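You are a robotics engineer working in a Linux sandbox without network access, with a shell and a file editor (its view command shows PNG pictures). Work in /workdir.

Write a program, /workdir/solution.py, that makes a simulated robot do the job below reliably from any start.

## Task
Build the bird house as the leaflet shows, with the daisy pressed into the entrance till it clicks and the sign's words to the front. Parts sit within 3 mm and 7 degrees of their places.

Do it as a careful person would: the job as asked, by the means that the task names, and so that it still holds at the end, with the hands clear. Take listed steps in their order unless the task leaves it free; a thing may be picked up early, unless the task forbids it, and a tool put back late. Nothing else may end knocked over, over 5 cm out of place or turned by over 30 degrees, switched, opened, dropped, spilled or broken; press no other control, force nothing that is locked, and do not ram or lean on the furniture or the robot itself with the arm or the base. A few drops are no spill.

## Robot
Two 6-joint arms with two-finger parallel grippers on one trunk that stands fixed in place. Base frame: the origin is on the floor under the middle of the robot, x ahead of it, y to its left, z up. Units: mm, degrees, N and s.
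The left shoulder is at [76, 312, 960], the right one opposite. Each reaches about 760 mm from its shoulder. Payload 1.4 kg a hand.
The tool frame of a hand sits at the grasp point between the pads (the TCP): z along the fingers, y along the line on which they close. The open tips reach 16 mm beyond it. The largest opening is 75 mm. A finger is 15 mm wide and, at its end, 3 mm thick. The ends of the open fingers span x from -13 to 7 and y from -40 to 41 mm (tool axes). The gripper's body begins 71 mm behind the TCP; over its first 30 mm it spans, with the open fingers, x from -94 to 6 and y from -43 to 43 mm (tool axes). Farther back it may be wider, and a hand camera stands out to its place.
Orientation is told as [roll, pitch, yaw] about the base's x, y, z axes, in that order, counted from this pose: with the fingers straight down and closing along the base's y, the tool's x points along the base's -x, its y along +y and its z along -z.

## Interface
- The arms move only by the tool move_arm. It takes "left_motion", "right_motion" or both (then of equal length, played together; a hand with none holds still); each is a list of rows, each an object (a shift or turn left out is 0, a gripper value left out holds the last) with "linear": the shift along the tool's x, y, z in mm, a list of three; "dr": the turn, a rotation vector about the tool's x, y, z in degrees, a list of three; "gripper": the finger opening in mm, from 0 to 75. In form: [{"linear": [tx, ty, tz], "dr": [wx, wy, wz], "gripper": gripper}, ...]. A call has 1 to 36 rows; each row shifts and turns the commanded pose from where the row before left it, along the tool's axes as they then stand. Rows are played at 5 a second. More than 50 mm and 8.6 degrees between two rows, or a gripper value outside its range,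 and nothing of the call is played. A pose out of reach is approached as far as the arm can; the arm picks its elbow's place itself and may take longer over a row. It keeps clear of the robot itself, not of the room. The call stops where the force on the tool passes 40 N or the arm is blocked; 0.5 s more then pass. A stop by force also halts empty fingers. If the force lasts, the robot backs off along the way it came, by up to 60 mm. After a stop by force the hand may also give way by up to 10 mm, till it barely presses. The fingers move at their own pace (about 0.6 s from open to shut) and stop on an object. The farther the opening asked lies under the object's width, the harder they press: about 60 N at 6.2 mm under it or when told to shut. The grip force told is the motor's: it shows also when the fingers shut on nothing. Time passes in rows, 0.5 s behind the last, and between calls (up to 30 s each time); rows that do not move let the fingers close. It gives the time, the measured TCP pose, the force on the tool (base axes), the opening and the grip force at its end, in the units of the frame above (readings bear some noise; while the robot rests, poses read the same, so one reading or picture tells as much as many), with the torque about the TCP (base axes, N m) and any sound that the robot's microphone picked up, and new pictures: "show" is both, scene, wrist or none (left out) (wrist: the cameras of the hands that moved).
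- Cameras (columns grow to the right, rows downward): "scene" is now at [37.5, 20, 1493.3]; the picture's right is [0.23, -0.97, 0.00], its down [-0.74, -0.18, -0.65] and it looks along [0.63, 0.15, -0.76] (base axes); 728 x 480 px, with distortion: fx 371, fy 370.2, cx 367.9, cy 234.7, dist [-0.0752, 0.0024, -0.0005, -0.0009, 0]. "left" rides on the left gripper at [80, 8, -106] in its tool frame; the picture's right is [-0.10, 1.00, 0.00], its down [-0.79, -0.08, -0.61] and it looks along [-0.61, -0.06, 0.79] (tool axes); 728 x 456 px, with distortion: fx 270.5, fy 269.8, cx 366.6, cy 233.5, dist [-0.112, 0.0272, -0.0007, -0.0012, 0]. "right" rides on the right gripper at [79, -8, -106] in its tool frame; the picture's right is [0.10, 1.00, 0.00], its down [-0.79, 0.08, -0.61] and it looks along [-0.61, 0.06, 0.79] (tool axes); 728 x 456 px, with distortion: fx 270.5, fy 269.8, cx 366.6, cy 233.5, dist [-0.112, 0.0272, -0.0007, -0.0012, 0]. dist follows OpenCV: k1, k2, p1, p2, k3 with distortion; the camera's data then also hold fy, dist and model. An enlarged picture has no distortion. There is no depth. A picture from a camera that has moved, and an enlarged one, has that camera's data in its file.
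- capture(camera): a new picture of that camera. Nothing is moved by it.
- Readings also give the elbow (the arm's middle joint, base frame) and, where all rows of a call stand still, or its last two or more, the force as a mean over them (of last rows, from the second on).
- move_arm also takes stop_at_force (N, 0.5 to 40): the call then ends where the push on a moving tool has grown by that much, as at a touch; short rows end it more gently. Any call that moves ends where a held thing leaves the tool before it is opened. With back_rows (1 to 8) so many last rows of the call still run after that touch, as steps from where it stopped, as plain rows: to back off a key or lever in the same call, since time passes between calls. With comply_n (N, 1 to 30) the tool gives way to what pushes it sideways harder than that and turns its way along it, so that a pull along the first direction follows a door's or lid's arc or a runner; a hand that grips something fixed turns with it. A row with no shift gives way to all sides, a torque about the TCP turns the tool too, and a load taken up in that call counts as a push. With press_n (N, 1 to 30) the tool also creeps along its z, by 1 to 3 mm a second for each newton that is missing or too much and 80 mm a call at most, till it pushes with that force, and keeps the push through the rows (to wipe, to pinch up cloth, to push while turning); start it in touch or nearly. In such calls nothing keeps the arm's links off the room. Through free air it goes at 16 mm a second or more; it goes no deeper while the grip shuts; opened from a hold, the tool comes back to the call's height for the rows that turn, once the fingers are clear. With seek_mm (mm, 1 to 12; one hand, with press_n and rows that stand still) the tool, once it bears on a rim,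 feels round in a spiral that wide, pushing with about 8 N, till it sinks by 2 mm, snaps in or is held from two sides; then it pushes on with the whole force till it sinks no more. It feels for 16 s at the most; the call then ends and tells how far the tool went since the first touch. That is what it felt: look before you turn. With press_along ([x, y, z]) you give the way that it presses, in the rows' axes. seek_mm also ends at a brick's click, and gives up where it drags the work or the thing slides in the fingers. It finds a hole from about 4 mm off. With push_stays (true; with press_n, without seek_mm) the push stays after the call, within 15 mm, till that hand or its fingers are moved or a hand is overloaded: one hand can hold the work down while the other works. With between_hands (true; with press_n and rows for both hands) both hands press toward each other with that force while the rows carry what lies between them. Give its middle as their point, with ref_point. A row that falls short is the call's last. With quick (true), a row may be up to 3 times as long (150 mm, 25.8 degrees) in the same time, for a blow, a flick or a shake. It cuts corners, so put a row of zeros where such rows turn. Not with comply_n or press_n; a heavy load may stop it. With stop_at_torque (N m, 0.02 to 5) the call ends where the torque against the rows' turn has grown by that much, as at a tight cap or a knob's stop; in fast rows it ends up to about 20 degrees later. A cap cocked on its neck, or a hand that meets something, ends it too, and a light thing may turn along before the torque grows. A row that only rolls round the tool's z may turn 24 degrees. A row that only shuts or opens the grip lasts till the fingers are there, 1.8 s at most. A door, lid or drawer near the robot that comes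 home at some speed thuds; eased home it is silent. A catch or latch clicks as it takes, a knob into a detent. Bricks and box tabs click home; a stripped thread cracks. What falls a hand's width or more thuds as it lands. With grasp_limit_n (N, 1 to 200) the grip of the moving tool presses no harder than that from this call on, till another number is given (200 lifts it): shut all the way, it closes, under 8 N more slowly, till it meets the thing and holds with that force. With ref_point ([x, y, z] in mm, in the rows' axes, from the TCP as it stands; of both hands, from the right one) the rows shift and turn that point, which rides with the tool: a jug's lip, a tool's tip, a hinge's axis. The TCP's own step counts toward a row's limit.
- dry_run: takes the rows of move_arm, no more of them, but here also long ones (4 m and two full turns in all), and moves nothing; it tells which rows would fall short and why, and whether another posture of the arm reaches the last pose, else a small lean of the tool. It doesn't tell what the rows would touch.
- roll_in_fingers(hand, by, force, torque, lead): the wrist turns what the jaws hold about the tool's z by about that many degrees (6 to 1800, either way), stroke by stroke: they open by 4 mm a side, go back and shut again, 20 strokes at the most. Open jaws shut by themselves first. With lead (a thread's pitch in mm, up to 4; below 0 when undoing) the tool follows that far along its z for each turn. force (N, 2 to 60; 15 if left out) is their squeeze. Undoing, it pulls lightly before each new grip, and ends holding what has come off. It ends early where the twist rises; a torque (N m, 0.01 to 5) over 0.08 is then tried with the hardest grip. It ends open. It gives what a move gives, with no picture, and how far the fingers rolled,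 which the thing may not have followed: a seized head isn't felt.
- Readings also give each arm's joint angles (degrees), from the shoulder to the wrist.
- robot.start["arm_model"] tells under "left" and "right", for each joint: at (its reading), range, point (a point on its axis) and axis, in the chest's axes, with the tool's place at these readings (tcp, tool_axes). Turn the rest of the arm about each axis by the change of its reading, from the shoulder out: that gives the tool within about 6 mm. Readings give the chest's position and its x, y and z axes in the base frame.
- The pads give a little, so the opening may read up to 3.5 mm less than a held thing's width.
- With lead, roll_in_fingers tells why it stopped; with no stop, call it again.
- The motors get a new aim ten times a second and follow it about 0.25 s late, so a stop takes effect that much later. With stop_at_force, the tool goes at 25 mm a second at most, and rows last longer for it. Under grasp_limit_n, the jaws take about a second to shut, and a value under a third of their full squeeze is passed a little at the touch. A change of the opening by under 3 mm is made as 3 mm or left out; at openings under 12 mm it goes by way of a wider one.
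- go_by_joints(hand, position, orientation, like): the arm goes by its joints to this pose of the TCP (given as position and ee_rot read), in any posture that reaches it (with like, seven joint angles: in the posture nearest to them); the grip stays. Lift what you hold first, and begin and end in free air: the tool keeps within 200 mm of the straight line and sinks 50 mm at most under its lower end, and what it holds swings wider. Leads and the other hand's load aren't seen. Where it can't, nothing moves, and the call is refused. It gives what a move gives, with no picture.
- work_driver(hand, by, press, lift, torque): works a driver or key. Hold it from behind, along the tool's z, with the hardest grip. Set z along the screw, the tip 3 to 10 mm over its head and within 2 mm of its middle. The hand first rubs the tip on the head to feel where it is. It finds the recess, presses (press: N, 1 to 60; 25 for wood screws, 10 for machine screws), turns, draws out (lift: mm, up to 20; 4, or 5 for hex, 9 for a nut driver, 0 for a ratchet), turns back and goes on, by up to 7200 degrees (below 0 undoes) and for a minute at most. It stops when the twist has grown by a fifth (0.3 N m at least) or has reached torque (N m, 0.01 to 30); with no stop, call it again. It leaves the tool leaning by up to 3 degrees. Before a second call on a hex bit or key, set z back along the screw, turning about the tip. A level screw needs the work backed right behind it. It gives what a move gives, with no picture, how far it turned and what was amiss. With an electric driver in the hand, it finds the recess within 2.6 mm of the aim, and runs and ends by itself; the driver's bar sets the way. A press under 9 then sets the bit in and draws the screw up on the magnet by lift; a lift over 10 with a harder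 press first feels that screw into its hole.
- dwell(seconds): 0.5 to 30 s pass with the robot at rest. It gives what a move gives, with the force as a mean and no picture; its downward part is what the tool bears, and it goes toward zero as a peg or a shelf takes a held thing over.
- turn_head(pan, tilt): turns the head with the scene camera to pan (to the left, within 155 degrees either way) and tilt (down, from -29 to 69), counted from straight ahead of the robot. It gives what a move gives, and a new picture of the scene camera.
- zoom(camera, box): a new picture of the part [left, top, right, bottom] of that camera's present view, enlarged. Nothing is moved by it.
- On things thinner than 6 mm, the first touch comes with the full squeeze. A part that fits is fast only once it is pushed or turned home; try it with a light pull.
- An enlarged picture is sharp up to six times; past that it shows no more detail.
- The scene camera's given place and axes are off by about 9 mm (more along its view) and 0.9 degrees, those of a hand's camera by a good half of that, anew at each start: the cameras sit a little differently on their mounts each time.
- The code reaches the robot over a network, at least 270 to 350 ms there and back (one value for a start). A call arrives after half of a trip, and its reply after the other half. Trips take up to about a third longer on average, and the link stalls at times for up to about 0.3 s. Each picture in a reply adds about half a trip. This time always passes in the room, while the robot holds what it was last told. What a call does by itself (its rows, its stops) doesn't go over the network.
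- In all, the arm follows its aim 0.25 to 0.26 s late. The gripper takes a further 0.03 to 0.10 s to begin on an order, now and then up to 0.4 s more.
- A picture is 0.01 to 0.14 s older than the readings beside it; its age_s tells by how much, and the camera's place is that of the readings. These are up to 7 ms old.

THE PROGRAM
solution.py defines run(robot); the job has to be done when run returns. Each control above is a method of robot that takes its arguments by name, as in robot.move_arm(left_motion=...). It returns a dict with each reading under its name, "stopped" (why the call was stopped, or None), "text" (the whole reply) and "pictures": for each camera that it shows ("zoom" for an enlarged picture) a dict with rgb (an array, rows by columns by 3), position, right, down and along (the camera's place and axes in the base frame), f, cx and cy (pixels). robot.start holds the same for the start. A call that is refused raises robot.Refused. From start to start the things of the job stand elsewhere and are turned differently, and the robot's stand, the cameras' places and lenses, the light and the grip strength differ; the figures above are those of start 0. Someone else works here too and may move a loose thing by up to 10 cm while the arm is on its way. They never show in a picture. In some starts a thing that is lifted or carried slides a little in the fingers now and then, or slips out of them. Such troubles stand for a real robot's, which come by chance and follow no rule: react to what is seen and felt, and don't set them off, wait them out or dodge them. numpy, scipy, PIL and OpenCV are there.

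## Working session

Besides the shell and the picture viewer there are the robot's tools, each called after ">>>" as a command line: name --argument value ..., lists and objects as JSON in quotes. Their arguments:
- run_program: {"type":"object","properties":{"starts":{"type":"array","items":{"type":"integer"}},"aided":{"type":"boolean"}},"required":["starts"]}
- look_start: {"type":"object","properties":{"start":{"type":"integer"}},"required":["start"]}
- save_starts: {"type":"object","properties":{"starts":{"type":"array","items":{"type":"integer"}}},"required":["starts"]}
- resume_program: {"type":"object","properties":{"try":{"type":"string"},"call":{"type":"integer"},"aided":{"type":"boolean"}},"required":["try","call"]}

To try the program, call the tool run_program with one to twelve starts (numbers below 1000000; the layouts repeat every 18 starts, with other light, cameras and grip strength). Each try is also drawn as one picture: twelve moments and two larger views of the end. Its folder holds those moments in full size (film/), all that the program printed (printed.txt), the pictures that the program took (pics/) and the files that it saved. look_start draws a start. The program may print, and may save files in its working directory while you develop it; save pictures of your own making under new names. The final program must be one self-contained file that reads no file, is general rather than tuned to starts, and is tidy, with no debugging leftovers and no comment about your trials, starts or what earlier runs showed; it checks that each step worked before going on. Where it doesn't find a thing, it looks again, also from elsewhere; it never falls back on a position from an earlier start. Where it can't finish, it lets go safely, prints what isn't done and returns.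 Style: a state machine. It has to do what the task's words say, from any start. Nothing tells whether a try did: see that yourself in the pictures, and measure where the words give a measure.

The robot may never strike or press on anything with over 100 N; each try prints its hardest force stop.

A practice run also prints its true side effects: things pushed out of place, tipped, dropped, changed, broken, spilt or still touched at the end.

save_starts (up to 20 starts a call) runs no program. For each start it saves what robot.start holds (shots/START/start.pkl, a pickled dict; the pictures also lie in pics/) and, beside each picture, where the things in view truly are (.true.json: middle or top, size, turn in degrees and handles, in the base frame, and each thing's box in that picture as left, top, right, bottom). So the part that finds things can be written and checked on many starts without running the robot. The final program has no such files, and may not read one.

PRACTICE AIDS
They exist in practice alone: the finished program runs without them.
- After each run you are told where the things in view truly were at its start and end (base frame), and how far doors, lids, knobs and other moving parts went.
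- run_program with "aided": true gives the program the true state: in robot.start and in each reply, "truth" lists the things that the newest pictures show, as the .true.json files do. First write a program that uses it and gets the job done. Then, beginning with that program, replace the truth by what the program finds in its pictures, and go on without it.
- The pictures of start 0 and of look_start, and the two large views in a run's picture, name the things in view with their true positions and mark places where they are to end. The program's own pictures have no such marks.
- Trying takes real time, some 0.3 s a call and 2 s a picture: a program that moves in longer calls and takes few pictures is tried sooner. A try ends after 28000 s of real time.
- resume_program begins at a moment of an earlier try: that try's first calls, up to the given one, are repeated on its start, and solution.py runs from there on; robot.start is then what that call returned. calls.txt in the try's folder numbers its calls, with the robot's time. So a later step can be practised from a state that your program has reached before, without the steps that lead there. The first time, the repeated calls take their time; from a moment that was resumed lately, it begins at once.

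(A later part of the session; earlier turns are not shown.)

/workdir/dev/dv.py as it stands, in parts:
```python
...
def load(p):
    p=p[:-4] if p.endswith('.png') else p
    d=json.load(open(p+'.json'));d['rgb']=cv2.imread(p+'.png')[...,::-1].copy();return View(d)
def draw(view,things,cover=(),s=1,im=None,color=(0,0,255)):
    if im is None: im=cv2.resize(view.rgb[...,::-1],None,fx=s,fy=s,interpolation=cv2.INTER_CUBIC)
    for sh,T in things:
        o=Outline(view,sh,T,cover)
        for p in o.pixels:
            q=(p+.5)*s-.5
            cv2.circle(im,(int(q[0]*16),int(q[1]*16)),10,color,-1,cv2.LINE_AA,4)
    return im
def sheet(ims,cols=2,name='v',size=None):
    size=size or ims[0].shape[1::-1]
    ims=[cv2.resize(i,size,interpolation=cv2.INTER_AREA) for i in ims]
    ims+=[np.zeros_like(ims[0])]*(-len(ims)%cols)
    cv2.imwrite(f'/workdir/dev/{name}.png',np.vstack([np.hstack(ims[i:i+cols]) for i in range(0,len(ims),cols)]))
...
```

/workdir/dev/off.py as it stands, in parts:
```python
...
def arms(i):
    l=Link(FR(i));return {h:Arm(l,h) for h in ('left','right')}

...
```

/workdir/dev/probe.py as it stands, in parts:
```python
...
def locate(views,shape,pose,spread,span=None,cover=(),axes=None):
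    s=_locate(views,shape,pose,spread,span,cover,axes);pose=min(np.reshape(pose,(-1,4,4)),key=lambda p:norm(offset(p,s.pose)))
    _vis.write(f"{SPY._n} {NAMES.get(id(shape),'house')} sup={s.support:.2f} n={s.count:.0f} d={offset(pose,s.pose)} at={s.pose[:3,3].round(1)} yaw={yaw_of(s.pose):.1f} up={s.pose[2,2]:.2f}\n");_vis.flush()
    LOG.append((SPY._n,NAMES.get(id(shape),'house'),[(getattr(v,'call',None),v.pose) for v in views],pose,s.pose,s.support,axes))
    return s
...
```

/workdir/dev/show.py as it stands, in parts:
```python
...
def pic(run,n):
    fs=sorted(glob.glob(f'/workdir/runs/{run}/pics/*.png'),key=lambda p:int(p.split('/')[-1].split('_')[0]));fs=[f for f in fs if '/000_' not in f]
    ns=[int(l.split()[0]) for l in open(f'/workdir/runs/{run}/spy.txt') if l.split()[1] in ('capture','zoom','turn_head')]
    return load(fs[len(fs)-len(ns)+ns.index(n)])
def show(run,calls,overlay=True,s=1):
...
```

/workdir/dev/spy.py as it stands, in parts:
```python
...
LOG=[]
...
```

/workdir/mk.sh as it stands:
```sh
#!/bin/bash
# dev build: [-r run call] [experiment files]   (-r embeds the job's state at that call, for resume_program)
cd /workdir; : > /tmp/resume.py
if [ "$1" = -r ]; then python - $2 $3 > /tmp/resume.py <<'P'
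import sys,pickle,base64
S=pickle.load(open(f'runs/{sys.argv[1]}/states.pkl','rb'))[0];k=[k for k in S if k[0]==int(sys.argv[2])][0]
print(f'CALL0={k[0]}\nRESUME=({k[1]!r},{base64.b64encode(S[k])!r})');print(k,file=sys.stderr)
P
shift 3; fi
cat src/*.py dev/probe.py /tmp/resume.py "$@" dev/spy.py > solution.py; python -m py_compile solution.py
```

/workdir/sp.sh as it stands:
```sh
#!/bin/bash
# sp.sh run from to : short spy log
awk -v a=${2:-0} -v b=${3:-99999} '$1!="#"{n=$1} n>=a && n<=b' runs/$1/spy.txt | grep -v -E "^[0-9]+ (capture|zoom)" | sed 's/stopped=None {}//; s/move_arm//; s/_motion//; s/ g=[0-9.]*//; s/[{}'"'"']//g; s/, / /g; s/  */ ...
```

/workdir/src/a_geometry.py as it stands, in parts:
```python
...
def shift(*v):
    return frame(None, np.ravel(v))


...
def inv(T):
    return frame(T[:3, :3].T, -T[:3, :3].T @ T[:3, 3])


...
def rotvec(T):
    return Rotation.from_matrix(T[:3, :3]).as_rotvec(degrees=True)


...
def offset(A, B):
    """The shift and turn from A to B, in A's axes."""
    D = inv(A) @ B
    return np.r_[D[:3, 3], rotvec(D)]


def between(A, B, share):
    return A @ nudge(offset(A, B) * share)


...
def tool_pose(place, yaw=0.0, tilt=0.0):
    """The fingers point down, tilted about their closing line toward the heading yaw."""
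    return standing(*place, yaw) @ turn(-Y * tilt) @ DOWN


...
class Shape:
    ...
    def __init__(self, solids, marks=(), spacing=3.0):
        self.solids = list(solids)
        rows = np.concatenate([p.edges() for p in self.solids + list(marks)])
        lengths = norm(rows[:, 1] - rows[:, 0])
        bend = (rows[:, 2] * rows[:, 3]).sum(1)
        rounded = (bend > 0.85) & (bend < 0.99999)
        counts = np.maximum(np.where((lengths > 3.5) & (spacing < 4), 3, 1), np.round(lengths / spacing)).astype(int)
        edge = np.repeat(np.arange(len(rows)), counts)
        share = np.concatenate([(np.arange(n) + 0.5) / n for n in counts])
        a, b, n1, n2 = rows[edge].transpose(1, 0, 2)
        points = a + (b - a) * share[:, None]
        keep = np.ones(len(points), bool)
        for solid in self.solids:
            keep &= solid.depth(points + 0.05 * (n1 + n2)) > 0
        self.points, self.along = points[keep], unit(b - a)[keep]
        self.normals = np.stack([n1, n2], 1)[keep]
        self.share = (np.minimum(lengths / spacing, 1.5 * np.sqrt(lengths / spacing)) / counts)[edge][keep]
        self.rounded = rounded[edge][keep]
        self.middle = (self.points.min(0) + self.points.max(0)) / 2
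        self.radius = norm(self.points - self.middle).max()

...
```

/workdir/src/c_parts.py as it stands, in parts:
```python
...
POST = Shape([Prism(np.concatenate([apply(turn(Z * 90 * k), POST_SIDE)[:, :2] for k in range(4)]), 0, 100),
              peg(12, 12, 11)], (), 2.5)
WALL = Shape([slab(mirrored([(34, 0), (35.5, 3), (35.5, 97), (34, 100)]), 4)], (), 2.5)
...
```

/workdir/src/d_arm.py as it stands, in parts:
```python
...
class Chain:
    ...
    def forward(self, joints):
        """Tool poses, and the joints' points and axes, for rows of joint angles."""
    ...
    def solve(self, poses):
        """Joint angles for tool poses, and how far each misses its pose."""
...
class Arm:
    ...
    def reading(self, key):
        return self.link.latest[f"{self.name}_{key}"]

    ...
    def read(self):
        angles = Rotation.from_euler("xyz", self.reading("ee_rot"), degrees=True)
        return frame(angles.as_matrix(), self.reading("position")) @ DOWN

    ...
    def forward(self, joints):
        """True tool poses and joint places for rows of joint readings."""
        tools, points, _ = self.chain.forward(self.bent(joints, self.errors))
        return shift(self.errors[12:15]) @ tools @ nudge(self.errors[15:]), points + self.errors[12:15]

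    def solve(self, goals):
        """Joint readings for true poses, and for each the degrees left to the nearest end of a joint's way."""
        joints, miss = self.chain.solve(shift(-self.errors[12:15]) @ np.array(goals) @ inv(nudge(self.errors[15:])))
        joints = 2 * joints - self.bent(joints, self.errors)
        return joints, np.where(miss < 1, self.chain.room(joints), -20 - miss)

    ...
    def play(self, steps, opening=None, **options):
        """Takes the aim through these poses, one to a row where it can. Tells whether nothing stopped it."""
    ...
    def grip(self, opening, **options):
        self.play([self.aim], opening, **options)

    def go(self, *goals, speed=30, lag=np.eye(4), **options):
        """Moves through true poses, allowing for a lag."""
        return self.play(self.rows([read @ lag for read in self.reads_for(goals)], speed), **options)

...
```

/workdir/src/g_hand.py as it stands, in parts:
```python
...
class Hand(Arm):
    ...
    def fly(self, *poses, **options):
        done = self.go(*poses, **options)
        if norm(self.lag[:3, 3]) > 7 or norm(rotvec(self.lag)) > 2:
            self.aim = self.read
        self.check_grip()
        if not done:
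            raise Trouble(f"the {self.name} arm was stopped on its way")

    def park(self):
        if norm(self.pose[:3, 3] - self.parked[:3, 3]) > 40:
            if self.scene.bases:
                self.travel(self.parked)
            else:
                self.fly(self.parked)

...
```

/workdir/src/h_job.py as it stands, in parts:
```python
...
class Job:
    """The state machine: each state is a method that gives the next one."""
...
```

>>> run_program --starts '[0,8]'

```text
start 0: the program ran to its end; ended at 633 s after 316 calls; force stops 0; side effects: house side is still touched; picture: runs/014_start0/film.png
truly, at the start (base frame, mm): lawn plate middle [487.0, 36.0, 758.0], turned -91.0 degrees; corner post middle [377.0, 444.0, 812.0], turned -96.0 degrees; corner post middle [370.0, 374.0, 812.0], turned -96.0 degrees; corner post middle [362.0, 304.0, 812.0], turned -96.0 degrees; corner post middle [355.0, 235.0, 812.0], turned -96.0 degrees; side wall middle [462.0, 395.0, 806.0], turned -96.0 degrees; side wall middle [449.0, 265.0, 806.0], turned -96.0 degrees; plain gable middle [572.0, 384.0, 833.0], turned -96.0 degrees; entrance gable middle [558.0, 254.0, 833.0], turned -96.0 degrees; pitched roof middle [573.0, -189.0, 802.0], turned -89.0 degrees; picket fence middle [382.0, -154.0, 782.0], turned -89.0 degrees; picket fence middle [385.0, -254.0, 782.0], turned -89.0 degrees; garden sign middle [467.0, -332.0, 800.0], turned -89.0 degrees; wooden bird middle [582.0, -333.0, 779.0], turned -89.0 degrees; daisy ring middle [467.0, -214.0, 768.0], turned -94.0 degrees; art brush middle [340.0, -540.0, 755.0], turned -90.0 degrees
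truly, at the end (base frame, mm): lawn plate middle [423.0, 49.0, 758.0], turned -88.0 degrees; corner post middle [404.0, 6.0, 811.0], turned -86.0 degrees; corner post middle [485.0, 93.0, 811.0], turned -178.0 degrees; corner post middle [488.0, 9.0, 811.0], turned -90.0 degrees; corner post middle [401.0, 90.0, 811.0], turned -88.0 degrees; side wall middle [448.0, 7.0, 915.0], turned -178.0 degrees; plain gable middle [571.0, 384.0, 833.0], turned -96.0 degrees; entrance gable middle [558.0, 254.0, 833.0], turned -96.0 degrees; pitched roof middle [573.0, -189.0, 802.0], turned -89.0 degrees; picket fence middle [382.0, -154.0, 782.0], turned -89.0 degrees; picket fence middle [385.0, -254.0, 782.0], turned -89.0 degrees; garden sign middle [467.0, -332.0, 800.0], turned -89.0 degrees; wooden bird middle [582.0, -333.0, 779.0], turned -89.0 degrees; daisy ring middle [467.0, -214.0, 768.0], turned -94.0 degrees; art brush middle [340.0, -540.0, 755.0], turned -90.0 degrees; roof board middle [494.0, -236.0, 759.0], turned -89.0 degrees
post 3 0.79 [-0.09  0.07 -0.63 -0.08  0.65 -0.03] 80
post 0 0.77 [-0.17 -0.21 -0.16  0.05 -0.12  0.43] 154
post 1 0.73 [-0.19 -0.07 -0.19  0.07  0.13 -0.49] 189
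post 2 0.82 [ 0.7  -0.18  0.09  0.03 -0.43 -0.14] 225
Setback: the side wall does not go in.
cpu 69.376225952 calls 316 t 632.0

start 8: the program ran to its end; ended at 833 s after 438 calls; force stops 0; side effects: house side is still touched; picture: runs/014_start8/film.png
truly, at the start (base frame, mm): lawn plate middle [533.0, 44.0, 758.0], turned 106.0 degrees; corner post middle [436.0, 457.0, 812.0], turned -86.0 degrees; corner post middle [440.0, 387.0, 812.0], turned -86.0 degrees; corner post middle [445.0, 317.0, 812.0], turned -86.0 degrees; corner post middle [449.0, 247.0, 812.0], turned -86.0 degrees; side wall middle [528.0, 423.0, 806.0], turned -86.0 degrees; side wall middle [536.0, 293.0, 806.0], turned -86.0 degrees; plain gable middle [638.0, 429.0, 833.0], turned -86.0 degrees; entrance gable middle [646.0, 300.0, 833.0], turned -86.0 degrees; pitched roof middle [625.0, -200.0, 802.0], turned -90.0 degrees; picket fence middle [435.0, -160.0, 782.0], turned -90.0 degrees; picket fence middle [435.0, -260.0, 782.0], turned -90.0 degrees; garden sign middle [515.0, -340.0, 800.0], turned -90.0 degrees; wooden bird middle [702.0, -363.0, 772.0], turned -160.0 degrees; daisy ring middle [505.0, -170.0, 768.0], turned -90.0 degrees; art brush middle [390.0, -540.0, 755.0], turned -90.0 degrees
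truly, at the end (base frame, mm): lawn plate middle [483.0, 58.0, 758.0], turned -92.0 degrees; corner post middle [465.0, 101.0, 811.0], turned -89.0 degrees; corner post middle [549.0, 99.0, 811.0], turned -92.0 degrees; corner post middle [546.0, 15.0, 811.0], turned -92.0 degrees; corner post middle [462.0, 17.0, 811.0], turned 88.0 degrees; side wall middle [508.0, 100.0, 816.0], turned 178.0 degrees; side wall middle [505.0, 16.0, 816.0], turned -2.0 degrees; plain gable middle [638.0, 429.0, 833.0], turned -86.0 degrees; entrance gable middle [646.0, 300.0, 833.0], turned -86.0 degrees; pitched roof middle [625.0, -200.0, 802.0], turned -90.0 degrees; picket fence middle [435.0, -160.0, 782.0], turned -90.0 degrees; picket fence middle [435.0, -260.0, 782.0], turned -90.0 degrees; garden sign middle [515.0, -340.0, 800.0], turned -90.0 degrees; wooden bird middle [702.0, -363.0, 772.0], turned -160.0 degrees; daisy ring middle [505.0, -170.0, 768.0], turned -90.0 degrees; wall board middle [552.0, 359.0, 763.0], turned -86.0 degrees
post 2 0.74 [ 0.23 -0.08 -0.01 -0.31 -0.64  0.62] 83
post 0 0.79 [-0.11 -0.58  1.   -0.06 -0.22  0.04] 210
post 1 0.73 [ 0.33  0.05  0.12 -0.07 -0.59  0.46] 253
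post 3 0.86 [-0.18 -0.09 -0.26 -0.15  0.03 -0.08] 286
side wall 4 0.79 [-0.13  0.17  0.09 -0.26 -0.52  0.43] 347
Setback: the side wall does not go in.
cpu 84.621940367 calls 438 t 833.1
```

```bash
cd /workdir && grep "^#" runs/014_start0/spy.txt | sed -n '/side wall 4/,$p' | cut -c1-150; echo; grep "^#" runs/014_start8/spy.txt | sed -n '/side wall 4/,$p' | cut -c1-150
```

```text
# pick side wall 4
# carry side wall 4
#   mouth [[-3.5, 1.2, 44.0], [-3.5, 1.1, 43.6]] rot [ 0.3  0.4 -0.1] lag [-3.1 -0.6 -0.1  0.2 -0.  -0.1]
# insert side wall 4
#   mouth [[-2.1, 0.1, 0.2], [-2.1, -0.0, -0.2]] rot [ 0.4  0.3 -0.1] lag [-5.   0.8 -3.9  0.4 -0.7 -0.4]
#   feel 1.2 -> 1.1 None
#   feel 1.1 -> 1.1 None
#   mouth [[-0.3, -1.3, 5.9], [-0.3, -1.3, 6.2]] rot [-0.3 -0.3 -0.1] lag [-4.   0.4 -1.5  0.1 -0.3 -0. ]
#   feel 1.1 -> 1.2 None
#   feel 1.2 -> 0.8 None
#   mouth [[-0.2, -0.0, 4.9], [-0.2, 0.1, 5.6]] rot [-0.2 -0.6  0.1] lag [-5.7  1.1  0.2 -0.  -0.2  0. ]
#   feel 1.9 -> 1.7 None
#   feel 1.7 -> 1.6 None
#   mouth [[-0.8, -0.8, 2.9], [-0.8, -1.0, 3.0]] rot [-0.1 -0.1 -0.2] lag [-5.3  0.7 -1.  -0.  -0.3 -0. ]
#   feel 1.8 -> 1.7 None
#   feel 1.7 -> 1.6 None
#   mouth [[-0.5, 0.4, 3.6], [-0.5, 0.2, 3.4]] rot [ 0.   0.2 -0.1] lag [-5.7  0.9 -0.6 -0.  -0.2 -0.1]
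#   feel 1.5 -> 1.1 None
#   feel 1.1 -> 1.2 None
#   mouth [[0.8, 0.1, 5.4], [0.8, 0.4, 5.9]] rot [ 0.  -0.4  0.2] lag [-4.6  0.8  1.   0.1 -0.1  0. ]
#   feel 2.0 -> 1.7 None
#   feel 1.7 -> 1.4 None
#   mouth [[-0.6, 1.0, 3.0], [-0.6, 1.1, 3.0]] rot [0.1 0.  0. ] lag [-5.5 -0.3  0.3  0.1 -0.  -0.1]
#   feel 1.5 -> 1.8 None
#   feel 1.8 -> 1.6 None
#   mouth [[-0.5, -0.2, 2.4], [-0.5, -0.3, 2.5]] rot [-0.  -0.2 -0.1] lag [-6.2  0.2 -0.3  0.   0.1  0. ]
#   push_home -3.3 -> -98.2 False
#   mouth [[-3.0, -0.6, 1.6], [-3.0, -1.4, 0.7]] rot [ 0.1  0.8 -0.6] lag [-7.6 -0.3 -1.6  0.  -0.4 -0.3]
# recover side wall 4

# pick side wall 4
# carry side wall 4
#   mouth [[-2.3, -1.2, 44.3], [-2.3, -1.7, 44.1]] rot [-0.1  0.2 -0.4] lag [-1.1 -0.4  0.6 -0.1  0.1  0.1]
# insert side wall 4
#   mouth [[-2.1, -0.6, 0.6], [-2.2, -0.8, -0.5]] rot [ 0.6  0.9 -0.2] lag [-5.   2.8 -3.2  0.3 -0.5 -0.4]
#   push_home -3.9 -> -93.1 False
#   mouth [[0.9, 2.4, 5.2], [0.9, 2.5, 5.1]] rot [-0.1  0.1  0. ] lag [-3.1 -0.3 -2.4  0.2 -0.2 -0.1]
#   mouth [[0.2, 2.2, 2.3], [0.2, 2.3, 1.9]] rot [0.3 0.3 0.1] lag [-4.1 -1.2 -4.3  0.4 -0.5 -0.3]
#   mouth [[1.1, -0.1, 3.0], [1.1, 0.1, 2.7]] rot [0.  0.2 0.2] lag [-4.  -2.3 -6.3  0.5 -0.5 -0. ]
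#   push_home -2.7 -> -97.5 False
#   mouth [[2.2, -0.2, 4.9], [2.1, -0.0, 6.3]] rot [-0.3 -1.2  0.2] lag [-3.3 -1.1 -4.   0.2 -0.1 -0. ]
#   push_home -2.2 -> -97.0 True
# check side wall 4
# survey side wall 4
# choose side wall 4
# pick side wall 5
# carry side wall 5
#   mouth [[1.5, 1.6, 35.5], [1.5, 1.5, 36.4]] rot [ 0.5 -0.8 -0. ] lag [0. 0. 0. 0. 0. 0.]
# insert side wall 5
#   mouth [[0.9, -2.0, 8.5], [0.9, -2.7, 8.7]] rot [-0.  -0.1 -0.6] lag [ 1.   1.7  2.1 -0.1  0.2 -0.1]
#   mouth [[-0.9, -0.8, 5.2], [-0.9, -1.1, 5.0]] rot [ 0.2  0.2 -0.3] lag [ 1.4  2.8  3.9 -0.1 -0.1 -0.4]
#   feel 4.3 -> 3.5 None
#   feel 3.5 -> 3.8 None
#   mouth [[2.4, 0.6, 4.2], [2.4, 0.9, 5.5]] rot [-0.4 -1.1  0.3] lag [ 3.1  1.1  4.5 -0.3  0.8 -0.1]
#   feel 3.7 -> 3.4 None
#   feel 3.4 -> 3.3 None
#   mouth [[-0.8, 0.6, 3.7], [-0.8, 1.1, 3.5]] rot [0.  0.2 0.4] lag [ 1.8  1.5  4.8 -0.2  0.3  0. ]
#   push_home -3.1 -> -96.4 False
#   mouth [[-3.2, -0.4, 1.9], [-3.2, -0.4, 0.9]] rot [ 0.1  0.9 -0.1] lag [ 0.6  0.5  4.  -0.1  0.3 -0.1]
#   mouth [[2.2, -0.7, 3.1], [2.2, -0.7, 3.8]] rot [-0.  -0.6 -0. ] lag [ 1.2  1.   3.7 -0.1  0.1 -0.1]
#   feel 2.8 -> 2.8 None
#   feel 2.8 -> 2.6 None
#   mouth [[0.0, 0.6, 6.8], [0.0, 0.6, 7.3]] rot [-0.3 -0.4 -0. ] lag [ 2.3  0.7  7.1 -0.4  0.7 -0. ]
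#   push_home -3.1 -> -96.7 False
#   mouth [[-1.2, 0.2, 0.5], [-1.2, -0.0, -0.1]] rot [ 0.   0.5 -0.2] lag [ 0.9  0.1  3.3 -0.3  0.2 -0.2]
#   push_home -3.6 -> -97.0 False
#   mouth [[0.2, -0.4, 7.4], [0.2, -0.2, 7.6]] rot [-0.3 -0.2  0.1] lag [ 2.1  0.5  7.8 -0.6  0.6  0.2]
#   push_home -3.0 -> -96.7 False
# recover side wall 5
```

```bash
cd /workdir && ./sp.sh 014_start8 360 400 150 | grep -v "^#"; python -c "
import pickle
for r in ('014_start0','014_start8'): print([k for k in pickle.load(open(f'runs/{r}/states.pkl','rb'))[0]][-12:])"
```

```text
360 left: 24 t=672.8 p=[532.1 395.0 885.0] r=[-4.7 -30.8 97.6] f=[-1.4 0.2 1.1] gap=17.9 
362 left: 6 t=675.5 p=[531.2 409.7 861.8] r=[-4.5 -31.5 97.3] f=[1.9 -0.8 1.4] gap=17.9 
363 left: 5 t=677.3 p=[530.8 420.8 847.0] r=[-3.9 -31.7 96.5] f=[-0.3 0.1 0.6] gap=17.9 
364 left: 1 t=678.4 p=[529.0 420.0 845.9] r=[-3.0 -31.7 96.0] f=[-2.9 -0.1 -0.4] gap=17.9 
365 left: 1 t=679.4 p=[530.3 420.3 846.0] r=[-3.4 -31.7 96.2] f=[5.3 0.3 0.3] gap=17.9 
366 left: 1 t=680.5 p=[529.6 420.4 845.6] r=[-3.2 -31.7 96.1] f=[-0.6 -0.2 -0.3] gap=17.9 
367 left: 1 t=681.5 p=[529.7 420.5 845.5] r=[-3.4 -31.7 96.6] f=[2.1 -0.3 -0.7] gap=17.9 
368 left: 1 t=682.6 p=[529.0 420.6 845.3] r=[-3.2 -31.7 96.5] f=[-5.5 -0.5 -0.3] gap=17.9 
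369 left: 1 t=683.9 p=[530.1 420.3 845.6] r=[-3.5 -31.7 96.6] f=[1.2 -0.6 -0.1] gap=3.0 
370 left: 6 t=685.9 p=[529.3 420.7 879.9] r=[-3.3 -31.7 96.5] f=[-0.4 -0.3 0.0] gap=3.0 
371 left: 16 t=690.0 p=[504.1 93.8 996.2] r=[-1.2 -32.6 1.0] f=[7.2 -3.2 2.0] gap=3.0 
374 left: 4 t=693.0 p=[504.8 91.8 979.0] r=[-2.0 -32.2 1.0] f=[4.0 -1.3 1.1] gap=3.0 
375 left: 3 t=694.4 p=[504.2 91.4 968.7] r=[-1.8 -32.0 0.9] f=[1.8 0.5 1.5] gap=3.0 
378 left: 1 t=696.8 p=[503.8 92.1 973.1] r=[-1.8 -31.9 0.9] f=[-1.7 1.0 -0.7] gap=3.0 
379 left: 1 t=697.9 p=[503.6 93.0 974.7] r=[-1.7 -31.8 1.2] f=[-1.8 1.0 -1.6] gap=3.0 
380 left: 3 t=699.3 p=[503.1 92.6 965.3] r=[-1.6 -31.6 1.2] f=[1.0 -0.9 0.3] gap=3.0 
383 left: 4 t=702.3 p=[509.8 91.4 964.7] r=[-2.8 -33.4 2.3] f=[3.0 -1.6 4.0] gap=3.0 
384 left: 34 t=710.0 p=[508.1 92.3 963.9] r=[-2.7 -33.5 2.3] f=[-6.0 3.3 0.0] gap=3.0 
385 left: 34 t=717.6 p=[507.4 93.2 964.2] r=[-2.7 -33.4 2.2] f=[-0.8 0.9 0.7] gap=3.0 
386 left: 5 t=719.5 p=[508.0 93.7 974.3] r=[-2.9 -33.5 2.4] f=[1.8 -0.7 -0.2] gap=3.0 
387 left: 1 t=720.5 p=[503.7 94.4 975.0] r=[-2.2 -32.5 1.8] f=[4.7 -2.3 1.4] gap=3.0 
388 left: 3 t=722.0 p=[504.7 95.2 965.7] r=[-2.2 -32.5 1.9] f=[1.7 -1.0 0.2] gap=3.0 
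391 left: 4 t=725.0 p=[508.3 92.7 964.6] r=[-2.2 -32.7 1.9] f=[1.3 -0.7 2.6] gap=3.0 
392 left: 34 t=732.6 p=[507.5 93.1 964.3] r=[-2.2 -32.7 2.0] f=[-3.3 2.2 -0.7] gap=3.0 
393 left: 34 t=740.3 p=[506.7 92.7 964.2] r=[-2.2 -32.6 1.9] f=[-2.4 0.6 -0.3] gap=3.0 
394 left: 5 t=742.1 p=[505.6 93.0 972.7] r=[-2.0 -32.1 1.9] f=[-3.6 1.7 -1.0] gap=3.0 
395 left: 1 t=743.2 p=[502.6 93.6 972.6] r=[-1.7 -31.3 1.4] f=[-5.8 4.5 -1.4] gap=3.0 
396 left: 3 t=744.7 p=[503.1 93.9 964.4] r=[-1.7 -31.2 1.5] f=[0.6 -0.5 0.2] gap=3.0 
399 left: 4 t=747.7 p=[504.1 92.6 957.8] r=[-1.7 -31.6 1.2] f=[2.2 -0.8 1.6] gap=3.0 
400 left: 4 stop_at_force: 14 t=749.4 p=[504.2 92.5 951.3] r=[-1.7 -31.6 1.2] f=[0.9 0.0 -0.1] gap=3.0 
[(189, 'survey'), (202, 'choose'), (202, 'pick'), (208, 'carry'), (212, 'insert'), (223, 'check'), (225, 'survey'), (239, 'choose'), (239, 'pick'), (245, 'carry'), (248, 'insert'), (316, 'recover')]
[(286, 'survey'), (298, 'choose'), (298, 'pick'), (306, 'carry'), (309, 'insert'), (345, 'check'), (347, 'survey'), (359, 'choose'), (359, 'pick'), (370, 'carry'), (373, 'insert'), (438, 'recover')]
```

```bash
cd /workdir && awk '$1==373 || $1==398 || $1==382' runs/014_start8/vision.txt | cut -c1-140; awk '$1>=359 && $1<=362' runs/014_start8/vision.txt | cut -c1-140; python - <<'E'
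import sys;sys.argv=['x']
exec(open('dev/show.py').read().split("if __name__")[0])
a=show('014_start8',[397,398,361],s=2)
sheet([a[0][:640,380:1108],a[1][:640,380:1108]],2)
E
```

```text
373 side wall sup=0.81 n=56 d=[ 2.57  0.33  0.1   0.13 -1.06 -0.18] at=[519.3 113.7 902.4] yaw=-1.5 up=1.00
373 plate sup=0.94 n=28 d=[-0.01  0.5   0.63  0.05 -0.07 -0.23] at=[495.2  70.7 766.6] yaw=-91.7 up=1.00
373 post sup=0.84 n=54 d=[-0.03 -0.03 -0.06  0.21 -0.15  0.01] at=[476.2 113.2 766.2] yaw=-1.8 up=1.00
373 post sup=0.89 n=140 d=[ 0.02 -0.01 -0.05  0.03  0.03 -0.13] at=[560.8 110.9 766.7] yaw=-1.4 up=1.00
382 side wall sup=0.81 n=57 d=[ 0.24  0.03 -0.39  0.02 -0.06  0.01] at=[516.7 112.1 870.7] yaw=-1.4 up=1.00
382 plate sup=0.95 n=26 d=[-0.22  0.27 -0.2  -0.02  0.01  0.05] at=[494.9  71.8 765.9] yaw=-91.5 up=1.00
382 post sup=0.79 n=93 d=[-0.01  0.02 -0.08  0.04 -0.04 -0.01] at=[475.8 114.2 765.4] yaw=-1.4 up=1.00
382 post sup=0.83 n=106 d=[-0.02  0.01 -0.07  0.02  0.03  0.11] at=[560.4 112.3 765.8] yaw=-0.6 up=1.00
398 side wall sup=0.79 n=55 d=[ 0.1   0.01 -0.32  0.    0.03  0.02] at=[516.8 113.2 868.9] yaw=-1.1 up=1.00
398 plate sup=0.94 n=26 d=[ 0.6  -0.59 -0.2  -0.04  0.   -0.04] at=[494.6  71.2 765.7] yaw=-91.6 up=1.00
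398 post sup=0.81 n=99 d=[ 0.    0.07 -0.02  0.1   0.06 -0.02] at=[475.5 113.7 765.2] yaw=-1.5 up=1.00
398 post sup=0.90 n=104 d=[ 0.07 -0.26 -0.02  0.03  0.09  0.18] at=[560.1 111.3 765.5] yaw=-1.4 up=1.00
359 bird sup=0.24 n=53 d=[-2.67  3.74  0.89 -0.45  0.45 -3.99] at=[805.2 127.2 762.4] yaw=-154.0 up=1.00
361 side wall sup=0.90 n=41 d=[ 0.34  1.58 -0.34  0.62 -0.4  -0.81] at=[535.6 435.9 755.7] yaw=93.2 up=1.00
```

View /workdir/dev/v.png

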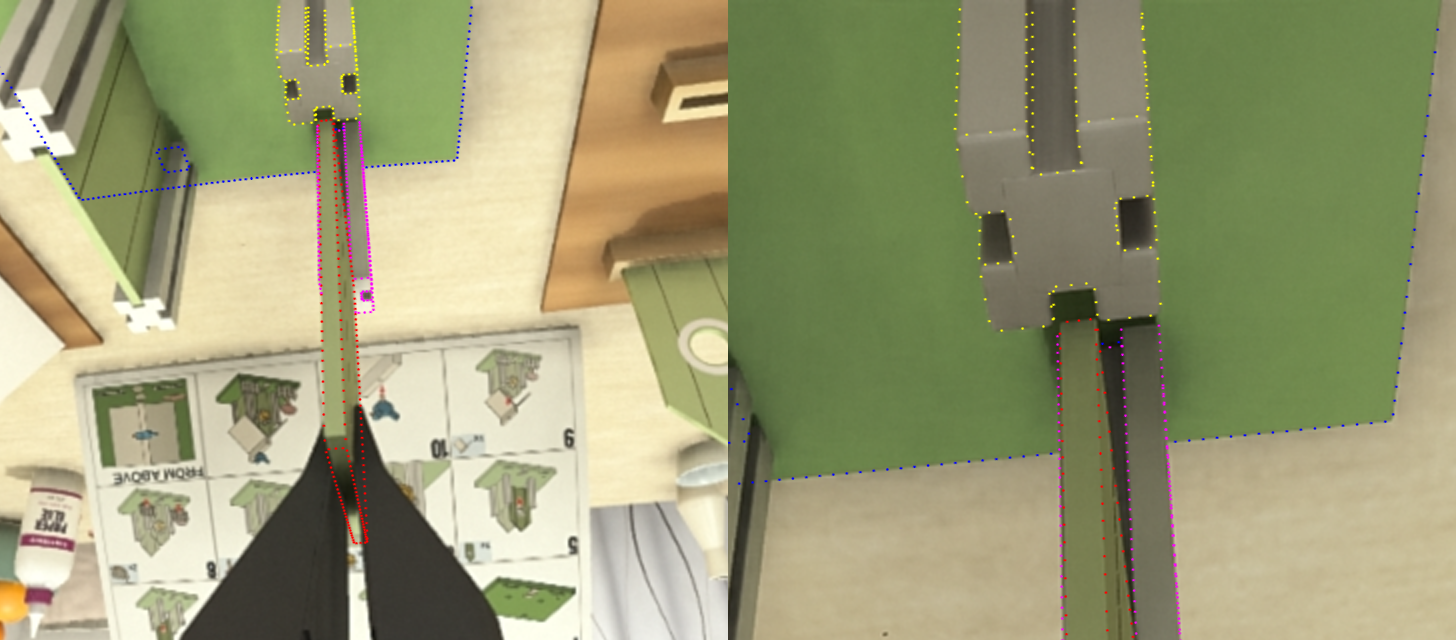

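```bash
cd /workdir && sed -i 's/rounded = (bend > 0.85)/rounded = (bend > 0.9)/' src/a_geometry.py && cat > dev/t3.py <<'E'
import sys
exec(open('dev/show.py').read().split("if __name__")[0])
exec(open('dev/off.py').read())
ims=[]
for run,i,calls in (('014_start0',0,(248,252,266,302)),('014_start8',8,(309,313,373,382,398))):
    L=pickle.load(open(f'runs/{run}/log.pkl','rb'));a=arms(i)['left'];a.link.latest['left_finger_gap']=3
    cs=sorted({e[0] for e in L if e[1]=='side wall' and e[6] is not None})
    for c in calls:
        c=min(cs,key=lambda x:abs(x-c))
        e=[e for e in L if e[0]==c and e[1]=='side wall'][0]
        vs=[pic(run,n) for n,_ in e[2]]
        for v,(n,p) in zip(vs,e[2]): v.pose=p
        hand=e[6]
        cover=a.cover(hand)+[(POST,x[4]) for x in L if x[0]==c and x[1]=='post']
        s=locate(vs,WALL,e[4],(3,.7,3,.8,3,.8),((4,1),None,(4,1),None,(3,1),None),cover,hand)
        print(c,round(s.support,2),round(s.count),'new-old',offset(e[4],s.pose))
        if c in(266,398):
            z=vs[0].rgb[150:290,330:420,::-1];z=cv2.resize(np.uint8(np.sqrt(z/255)*255),None,fx=5,fy=5,interpolation=cv2.INTER_CUBIC)
            ims+=[z,draw(vs[0],[(WALL,s.pose)],cover,5)[750:1450,1650:2100]]
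sheet(ims,len(ims))
E
python dev/t3.py
```

```text
248 0.83 41 new-old [ 3.5  -0.34  0.8  -0.19 -1.67 -0.04]
252 0.84 42 new-old [-0.55 -0.04 -0.01 -0.01  0.19 -0.08]
268 0.88 43 new-old [ 2.01 -0.09  0.68 -0.03 -1.14 -0.04]
300 0.78 38 new-old [-3.39  0.14 -0.5   0.09  1.48 -0.09]
309 0.78 58 new-old [-0.43  0.03  0.47  0.03  0.27 -0.03]
313 0.76 57 new-old [-0.62  0.04  0.64  0.05  0.49 -0.03]
373 0.79 59 new-old [ 0.01 -0.02 -0.53 -0.    0.12 -0.01]
382 0.8 60 new-old [-0.4   0.   -0.34  0.02  0.45 -0.02]
398 0.8 61 new-old [-2.27 -0.02 -1.96 -0.1   0.34 -0.03]
```

View /workdir/dev/v.png

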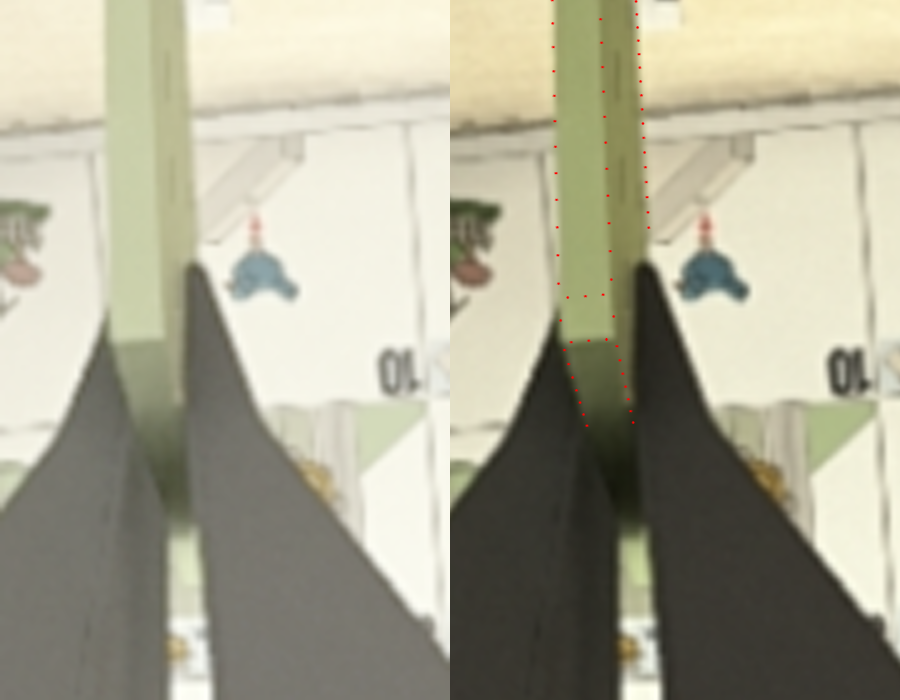

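```bash
cd /workdir && awk '$1>=5 && $1<=24' runs/014_start8/vision.txt | cut -c1-60; python - <<'E'
import sys;sys.argv=['x']
exec(open('dev/show.py').read().split("if __name__")[0])
sheet(show('014_start8',[12,14,15,16],False),2)
E
```

```text
8 post sup=0.83 n=101 d=[ 0.13 -0.6  -0.34 -0.06  0.17  0.16
9 post sup=0.82 n=99 d=[ 0.08 -0.41 -0.28 -0.08  0.12 -0.03]
10 post sup=0.80 n=105 d=[-0.04 -0.35 -0.22 -0.11  0.13  0.1
11 post sup=0.72 n=94 d=[ 0.13  0.04 -0.21 -0.01 -0.03 -0.54
12 side wall sup=0.89 n=40 d=[ 0.21 -0.12  0.01 -0.02  0.08 
13 side wall sup=0.89 n=41 d=[-0.08  0.18  0.02 -0.04  0.07 
14 plain gable sup=0.82 n=47 d=[ 0.22 -0.11  0.03 -0.16  0.0
15 entrance gable sup=0.92 n=159 d=[ 0.23 -0.18 -0.18 -0.11 
16 sign sup=0.79 n=124 d=[ 0.64 -0.1  -0.23  0.    0.01  0.6
17 fence sup=0.76 n=163 d=[ 0.91  0.19 -0.24  0.22  0.19  0.
18 fence sup=0.78 n=171 d=[ 0.93  0.11 -0.19  0.25  0.17  0.
19 bird sup=0.23 n=43 d=[ 3.76 -3.53 -0.17  0.07 -0.   -0.81
20 daisy sup=0.92 n=309 d=[-8.84  0.81  3.12  0.13 -0.12  0.
21 roof sup=0.76 n=100 d=[-1.54 -0.26 -2.22  0.88 -0.04  0.2
22 bird sup=0.50 n=99 d=[ 1.65  1.75 -0.68  2.96 -0.17  5.64
23 bird sup=0.24 n=51 d=[ 5.55 -0.12 -1.17  0.73  0.36  0.5 
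24 bird sup=0.17 n=37 d=[-1.96  0.09  1.89 -0.21  3.51  0.56
```

View /workdir/dev/v.png

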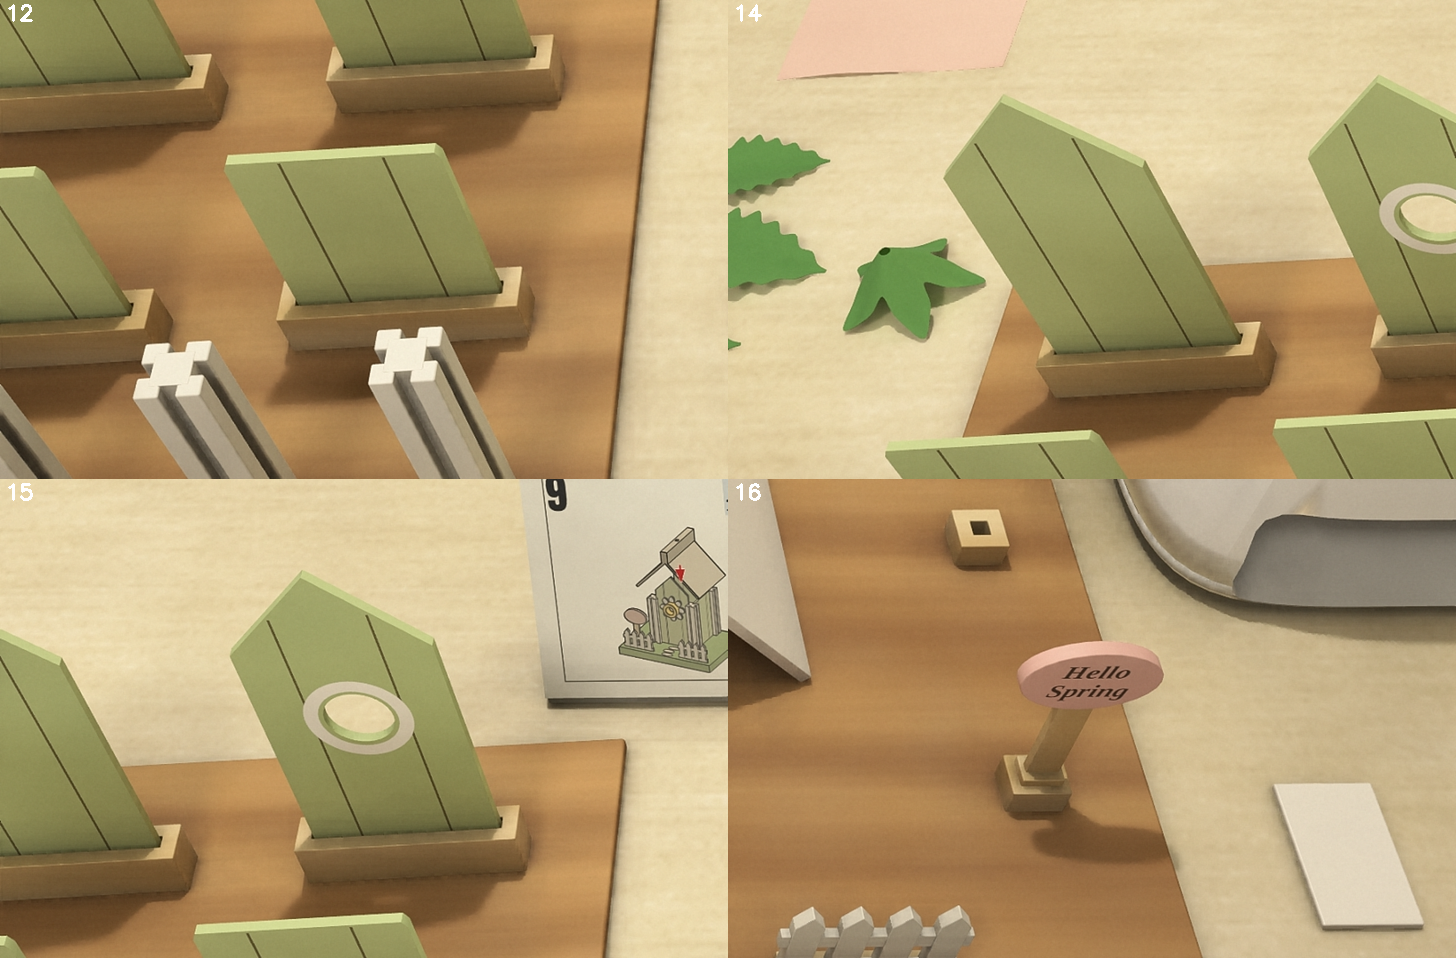

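```bash
cd /workdir && sed -i 's/rounded = (bend > 0.9)/rounded = (bend > 0.85)/' src/a_geometry.py && cat > dev/ex7.py <<'E'

def run(robot):
    job=Job(robot)
    for h in job.hands: h.park()
    h=job.hands[0];c=h.chain
    h.fly(tool_pose((330,300,1050),0,20));h.grip(0)
    rng=np.random.default_rng(0)
    for tilt,x,y in ((0,400,130),(30,390,60)):
        h.go(tool_pose((x,y,900),0,tilt));h.go(tool_pose((x,y,790),0,tilt));h.aim=h.read
        a=h.aim
        for n in range(3): h.play([a,a,a]);LOG.append((tilt,h.aim,h.read,h.joints,h.force,np.array(h.reading('ft_torque'))))
        h.play([shift(0,0,-d)@a for d in (8,16,22,25)])
        q=c.solve(h.read)[0];T,p,ax=c.forward(q);J=np.c_[np.cross(ax[0],T[0,:3,3]-p[0])/1000,ax[0]].T
        K=np.array([80,80,80,15,10,10.])
        for F in [(0,0,-6),(0,0,-12),(0,0,-20),(6,0,-20),(-6,0,-20),(0,6,-20),(0,-6,-20),(0,0,-20),(0,0,-12),(0,0,-6),(0,0,-2)]:
            qa=q[0]+np.degrees(J.T@np.r_[F,0,0,0]/K);A=c.forward(qa[None])[0][0]
            h.play([between(h.aim,A,s) for s in (.25,.5,.75,1,1,1,1)])
            LOG.append((tilt,h.aim,h.read,h.joints,h.force,np.array(h.reading('ft_torque'))))
            print(F,h.force,h.read[:3,3]-T[0,:3,3],rotvec(inv(T[0])@h.read))
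        h.go(tool_pose((x,y,900),0,tilt))
E
./mk.sh dev/ex7.py
```

```text
(no output)
```

>>> run_program --starts '[26]'

```text
start 26: the program ran to its end; ended at 86 s after 40 calls; force stops 0; side effects: none; picture: runs/015_start26/film.png
truly, at the start (base frame, mm): lawn plate middle [533.0, 44.0, 758.0], turned 106.0 degrees; corner post middle [436.0, 457.0, 812.0], turned -86.0 degrees; corner post middle [440.0, 387.0, 812.0], turned -86.0 degrees; corner post middle [445.0, 317.0, 812.0], turned -86.0 degrees; corner post middle [449.0, 247.0, 812.0], turned -86.0 degrees; side wall middle [528.0, 423.0, 806.0], turned -86.0 degrees; side wall middle [536.0, 293.0, 806.0], turned -86.0 degrees; plain gable middle [638.0, 429.0, 833.0], turned -86.0 degrees; entrance gable middle [646.0, 300.0, 833.0], turned -86.0 degrees; pitched roof middle [625.0, -200.0, 802.0], turned -90.0 degrees; picket fence middle [435.0, -160.0, 782.0], turned -90.0 degrees; picket fence middle [435.0, -260.0, 782.0], turned -90.0 degrees; garden sign middle [515.0, -340.0, 800.0], turned -90.0 degrees; wooden bird middle [702.0, -362.0, 772.0], turned -160.0 degrees; daisy ring middle [505.0, -170.0, 768.0], turned -90.0 degrees; art brush middle [390.0, -540.0, 755.0], turned -90.0 degrees
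truly, at the end (base frame, mm): lawn plate middle [533.0, 44.0, 758.0], turned 106.0 degrees; corner post middle [436.0, 457.0, 812.0], turned -86.0 degrees; corner post middle [440.0, 387.0, 812.0], turned -86.0 degrees; corner post middle [445.0, 317.0, 812.0], turned -86.0 degrees; corner post middle [449.0, 247.0, 812.0], turned -86.0 degrees; side wall middle [528.0, 423.0, 806.0], turned -86.0 degrees; side wall middle [536.0, 293.0, 806.0], turned -86.0 degrees; plain gable middle [638.0, 429.0, 833.0], turned -86.0 degrees; entrance gable middle [646.0, 300.0, 833.0], turned -86.0 degrees; pitched roof middle [625.0, -200.0, 802.0], turned -90.0 degrees; picket fence middle [435.0, -160.0, 782.0], turned -90.0 degrees; picket fence middle [435.0, -260.0, 782.0], turned -90.0 degrees; garden sign middle [515.0, -340.0, 800.0], turned -90.0 degrees; wooden bird middle [702.0, -362.0, 772.0], turned -160.0 degrees; daisy ring middle [505.0, -170.0, 768.0], turned -90.0 degrees; art brush middle [390.0, -540.0, 755.0], turned -90.0 degrees
(0, 0, -6) [ 1.1 -0.6  5.2] [-1.1  0.6 -2.7] [-0.3  0.2  0. ]
(0, 0, -12) [ 0.4 -0.1 10.6] [-1.3  0.9 -3.6] [-0.5  0.3 -0.1]
(0, 0, -20) [ 0.2 -0.4 18.3] [-1.6  0.8 -4.8] [-0.6  0.3 -0.1]
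(6, 0, -20) [-2.9 -1.  16.4] [ 0.5  2.8 -4.5] [-0.8  0.  -0.4]
(-6, 0, -20) [ 6.  -0.6 19.4] [-6.4 -0.  -5.8] [-0.4  1.4  0.2]
(0, 6, -20) [ 0.8 -5.5 17.4] [-1.3  4.  -5.2] [-0.8  0.5 -0.2]
(0, -6, -20) [ 1.9  3.9 17.3] [-2.  -2.3 -4.7] [ 0.2  0.3 -0.1]
(0, 0, -20) [ 0.1 -0.7 18.4] [-1.   1.6 -4.6] [-0.4  0.3 -0.3]
(0, 0, -12) [-0.6  1.  10.8] [-1.3  0.8 -3.6] [-0.4  0.2 -0.1]
(0, 0, -6) [-0.2 -0.5  5.8] [-1.   0.8 -2.8] [-0.2  0.1  0. ]
(0, 0, -2) [-1.   0.3  2.2] [-1.1  0.4 -2. ] [-0.3  0.3  0. ]
(0, 0, -6) [-1.3  1.2  7. ] [-1.2 -0.8 -0.7] [ 0.1  0.2 -0. ]
(0, 0, -12) [ 0.2 -0.4 12.7] [-2.1 -0.8 -1.6] [0.3  0.3  0.17]
(0, 0, -20) [-1.4  0.4 21.2] [-4.  -1.  -3.6] [0.15 0.9  0.44]
(6, 0, -20) [-5.9  0.7 19.6] [-1.1  0.7 -2.4] [-0.3   0.3   0.17]
(-6, 0, -20) [ 2.6 -0.1 20.9] [-9.2 -2.  -5.5] [0.33 1.5  0.96]
(0, 6, -20) [-3.4 -3.5 21. ] [-6.5  3.6 -5.7] [-0.46  0.99  0.79]
(0, -6, -20) [-1.5  5.5 18.7] [-4.2 -4.7 -2.3] [0.85 0.3  0.43]
(0, 0, -20) [-1.4 -0.3 21. ] [-4.1 -0.8 -3.4] [0.35 0.7  0.43]
(0, 0, -12) [-0.6 -0.2 13.4] [-2.1 -1.1 -1.6] [0.1  0.3  0.35]
(0, 0, -6) [-1.4  1.   6.9] [-1.3 -0.9 -0.5] [-0.1  -0.    0.17]
(0, 0, -2) [-0.3  0.4  3.6] [-0.4 -0.3  0.3] [-0.05 -0.1   0.26]
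cpu 0.867088803 calls 40 t 85.7
```

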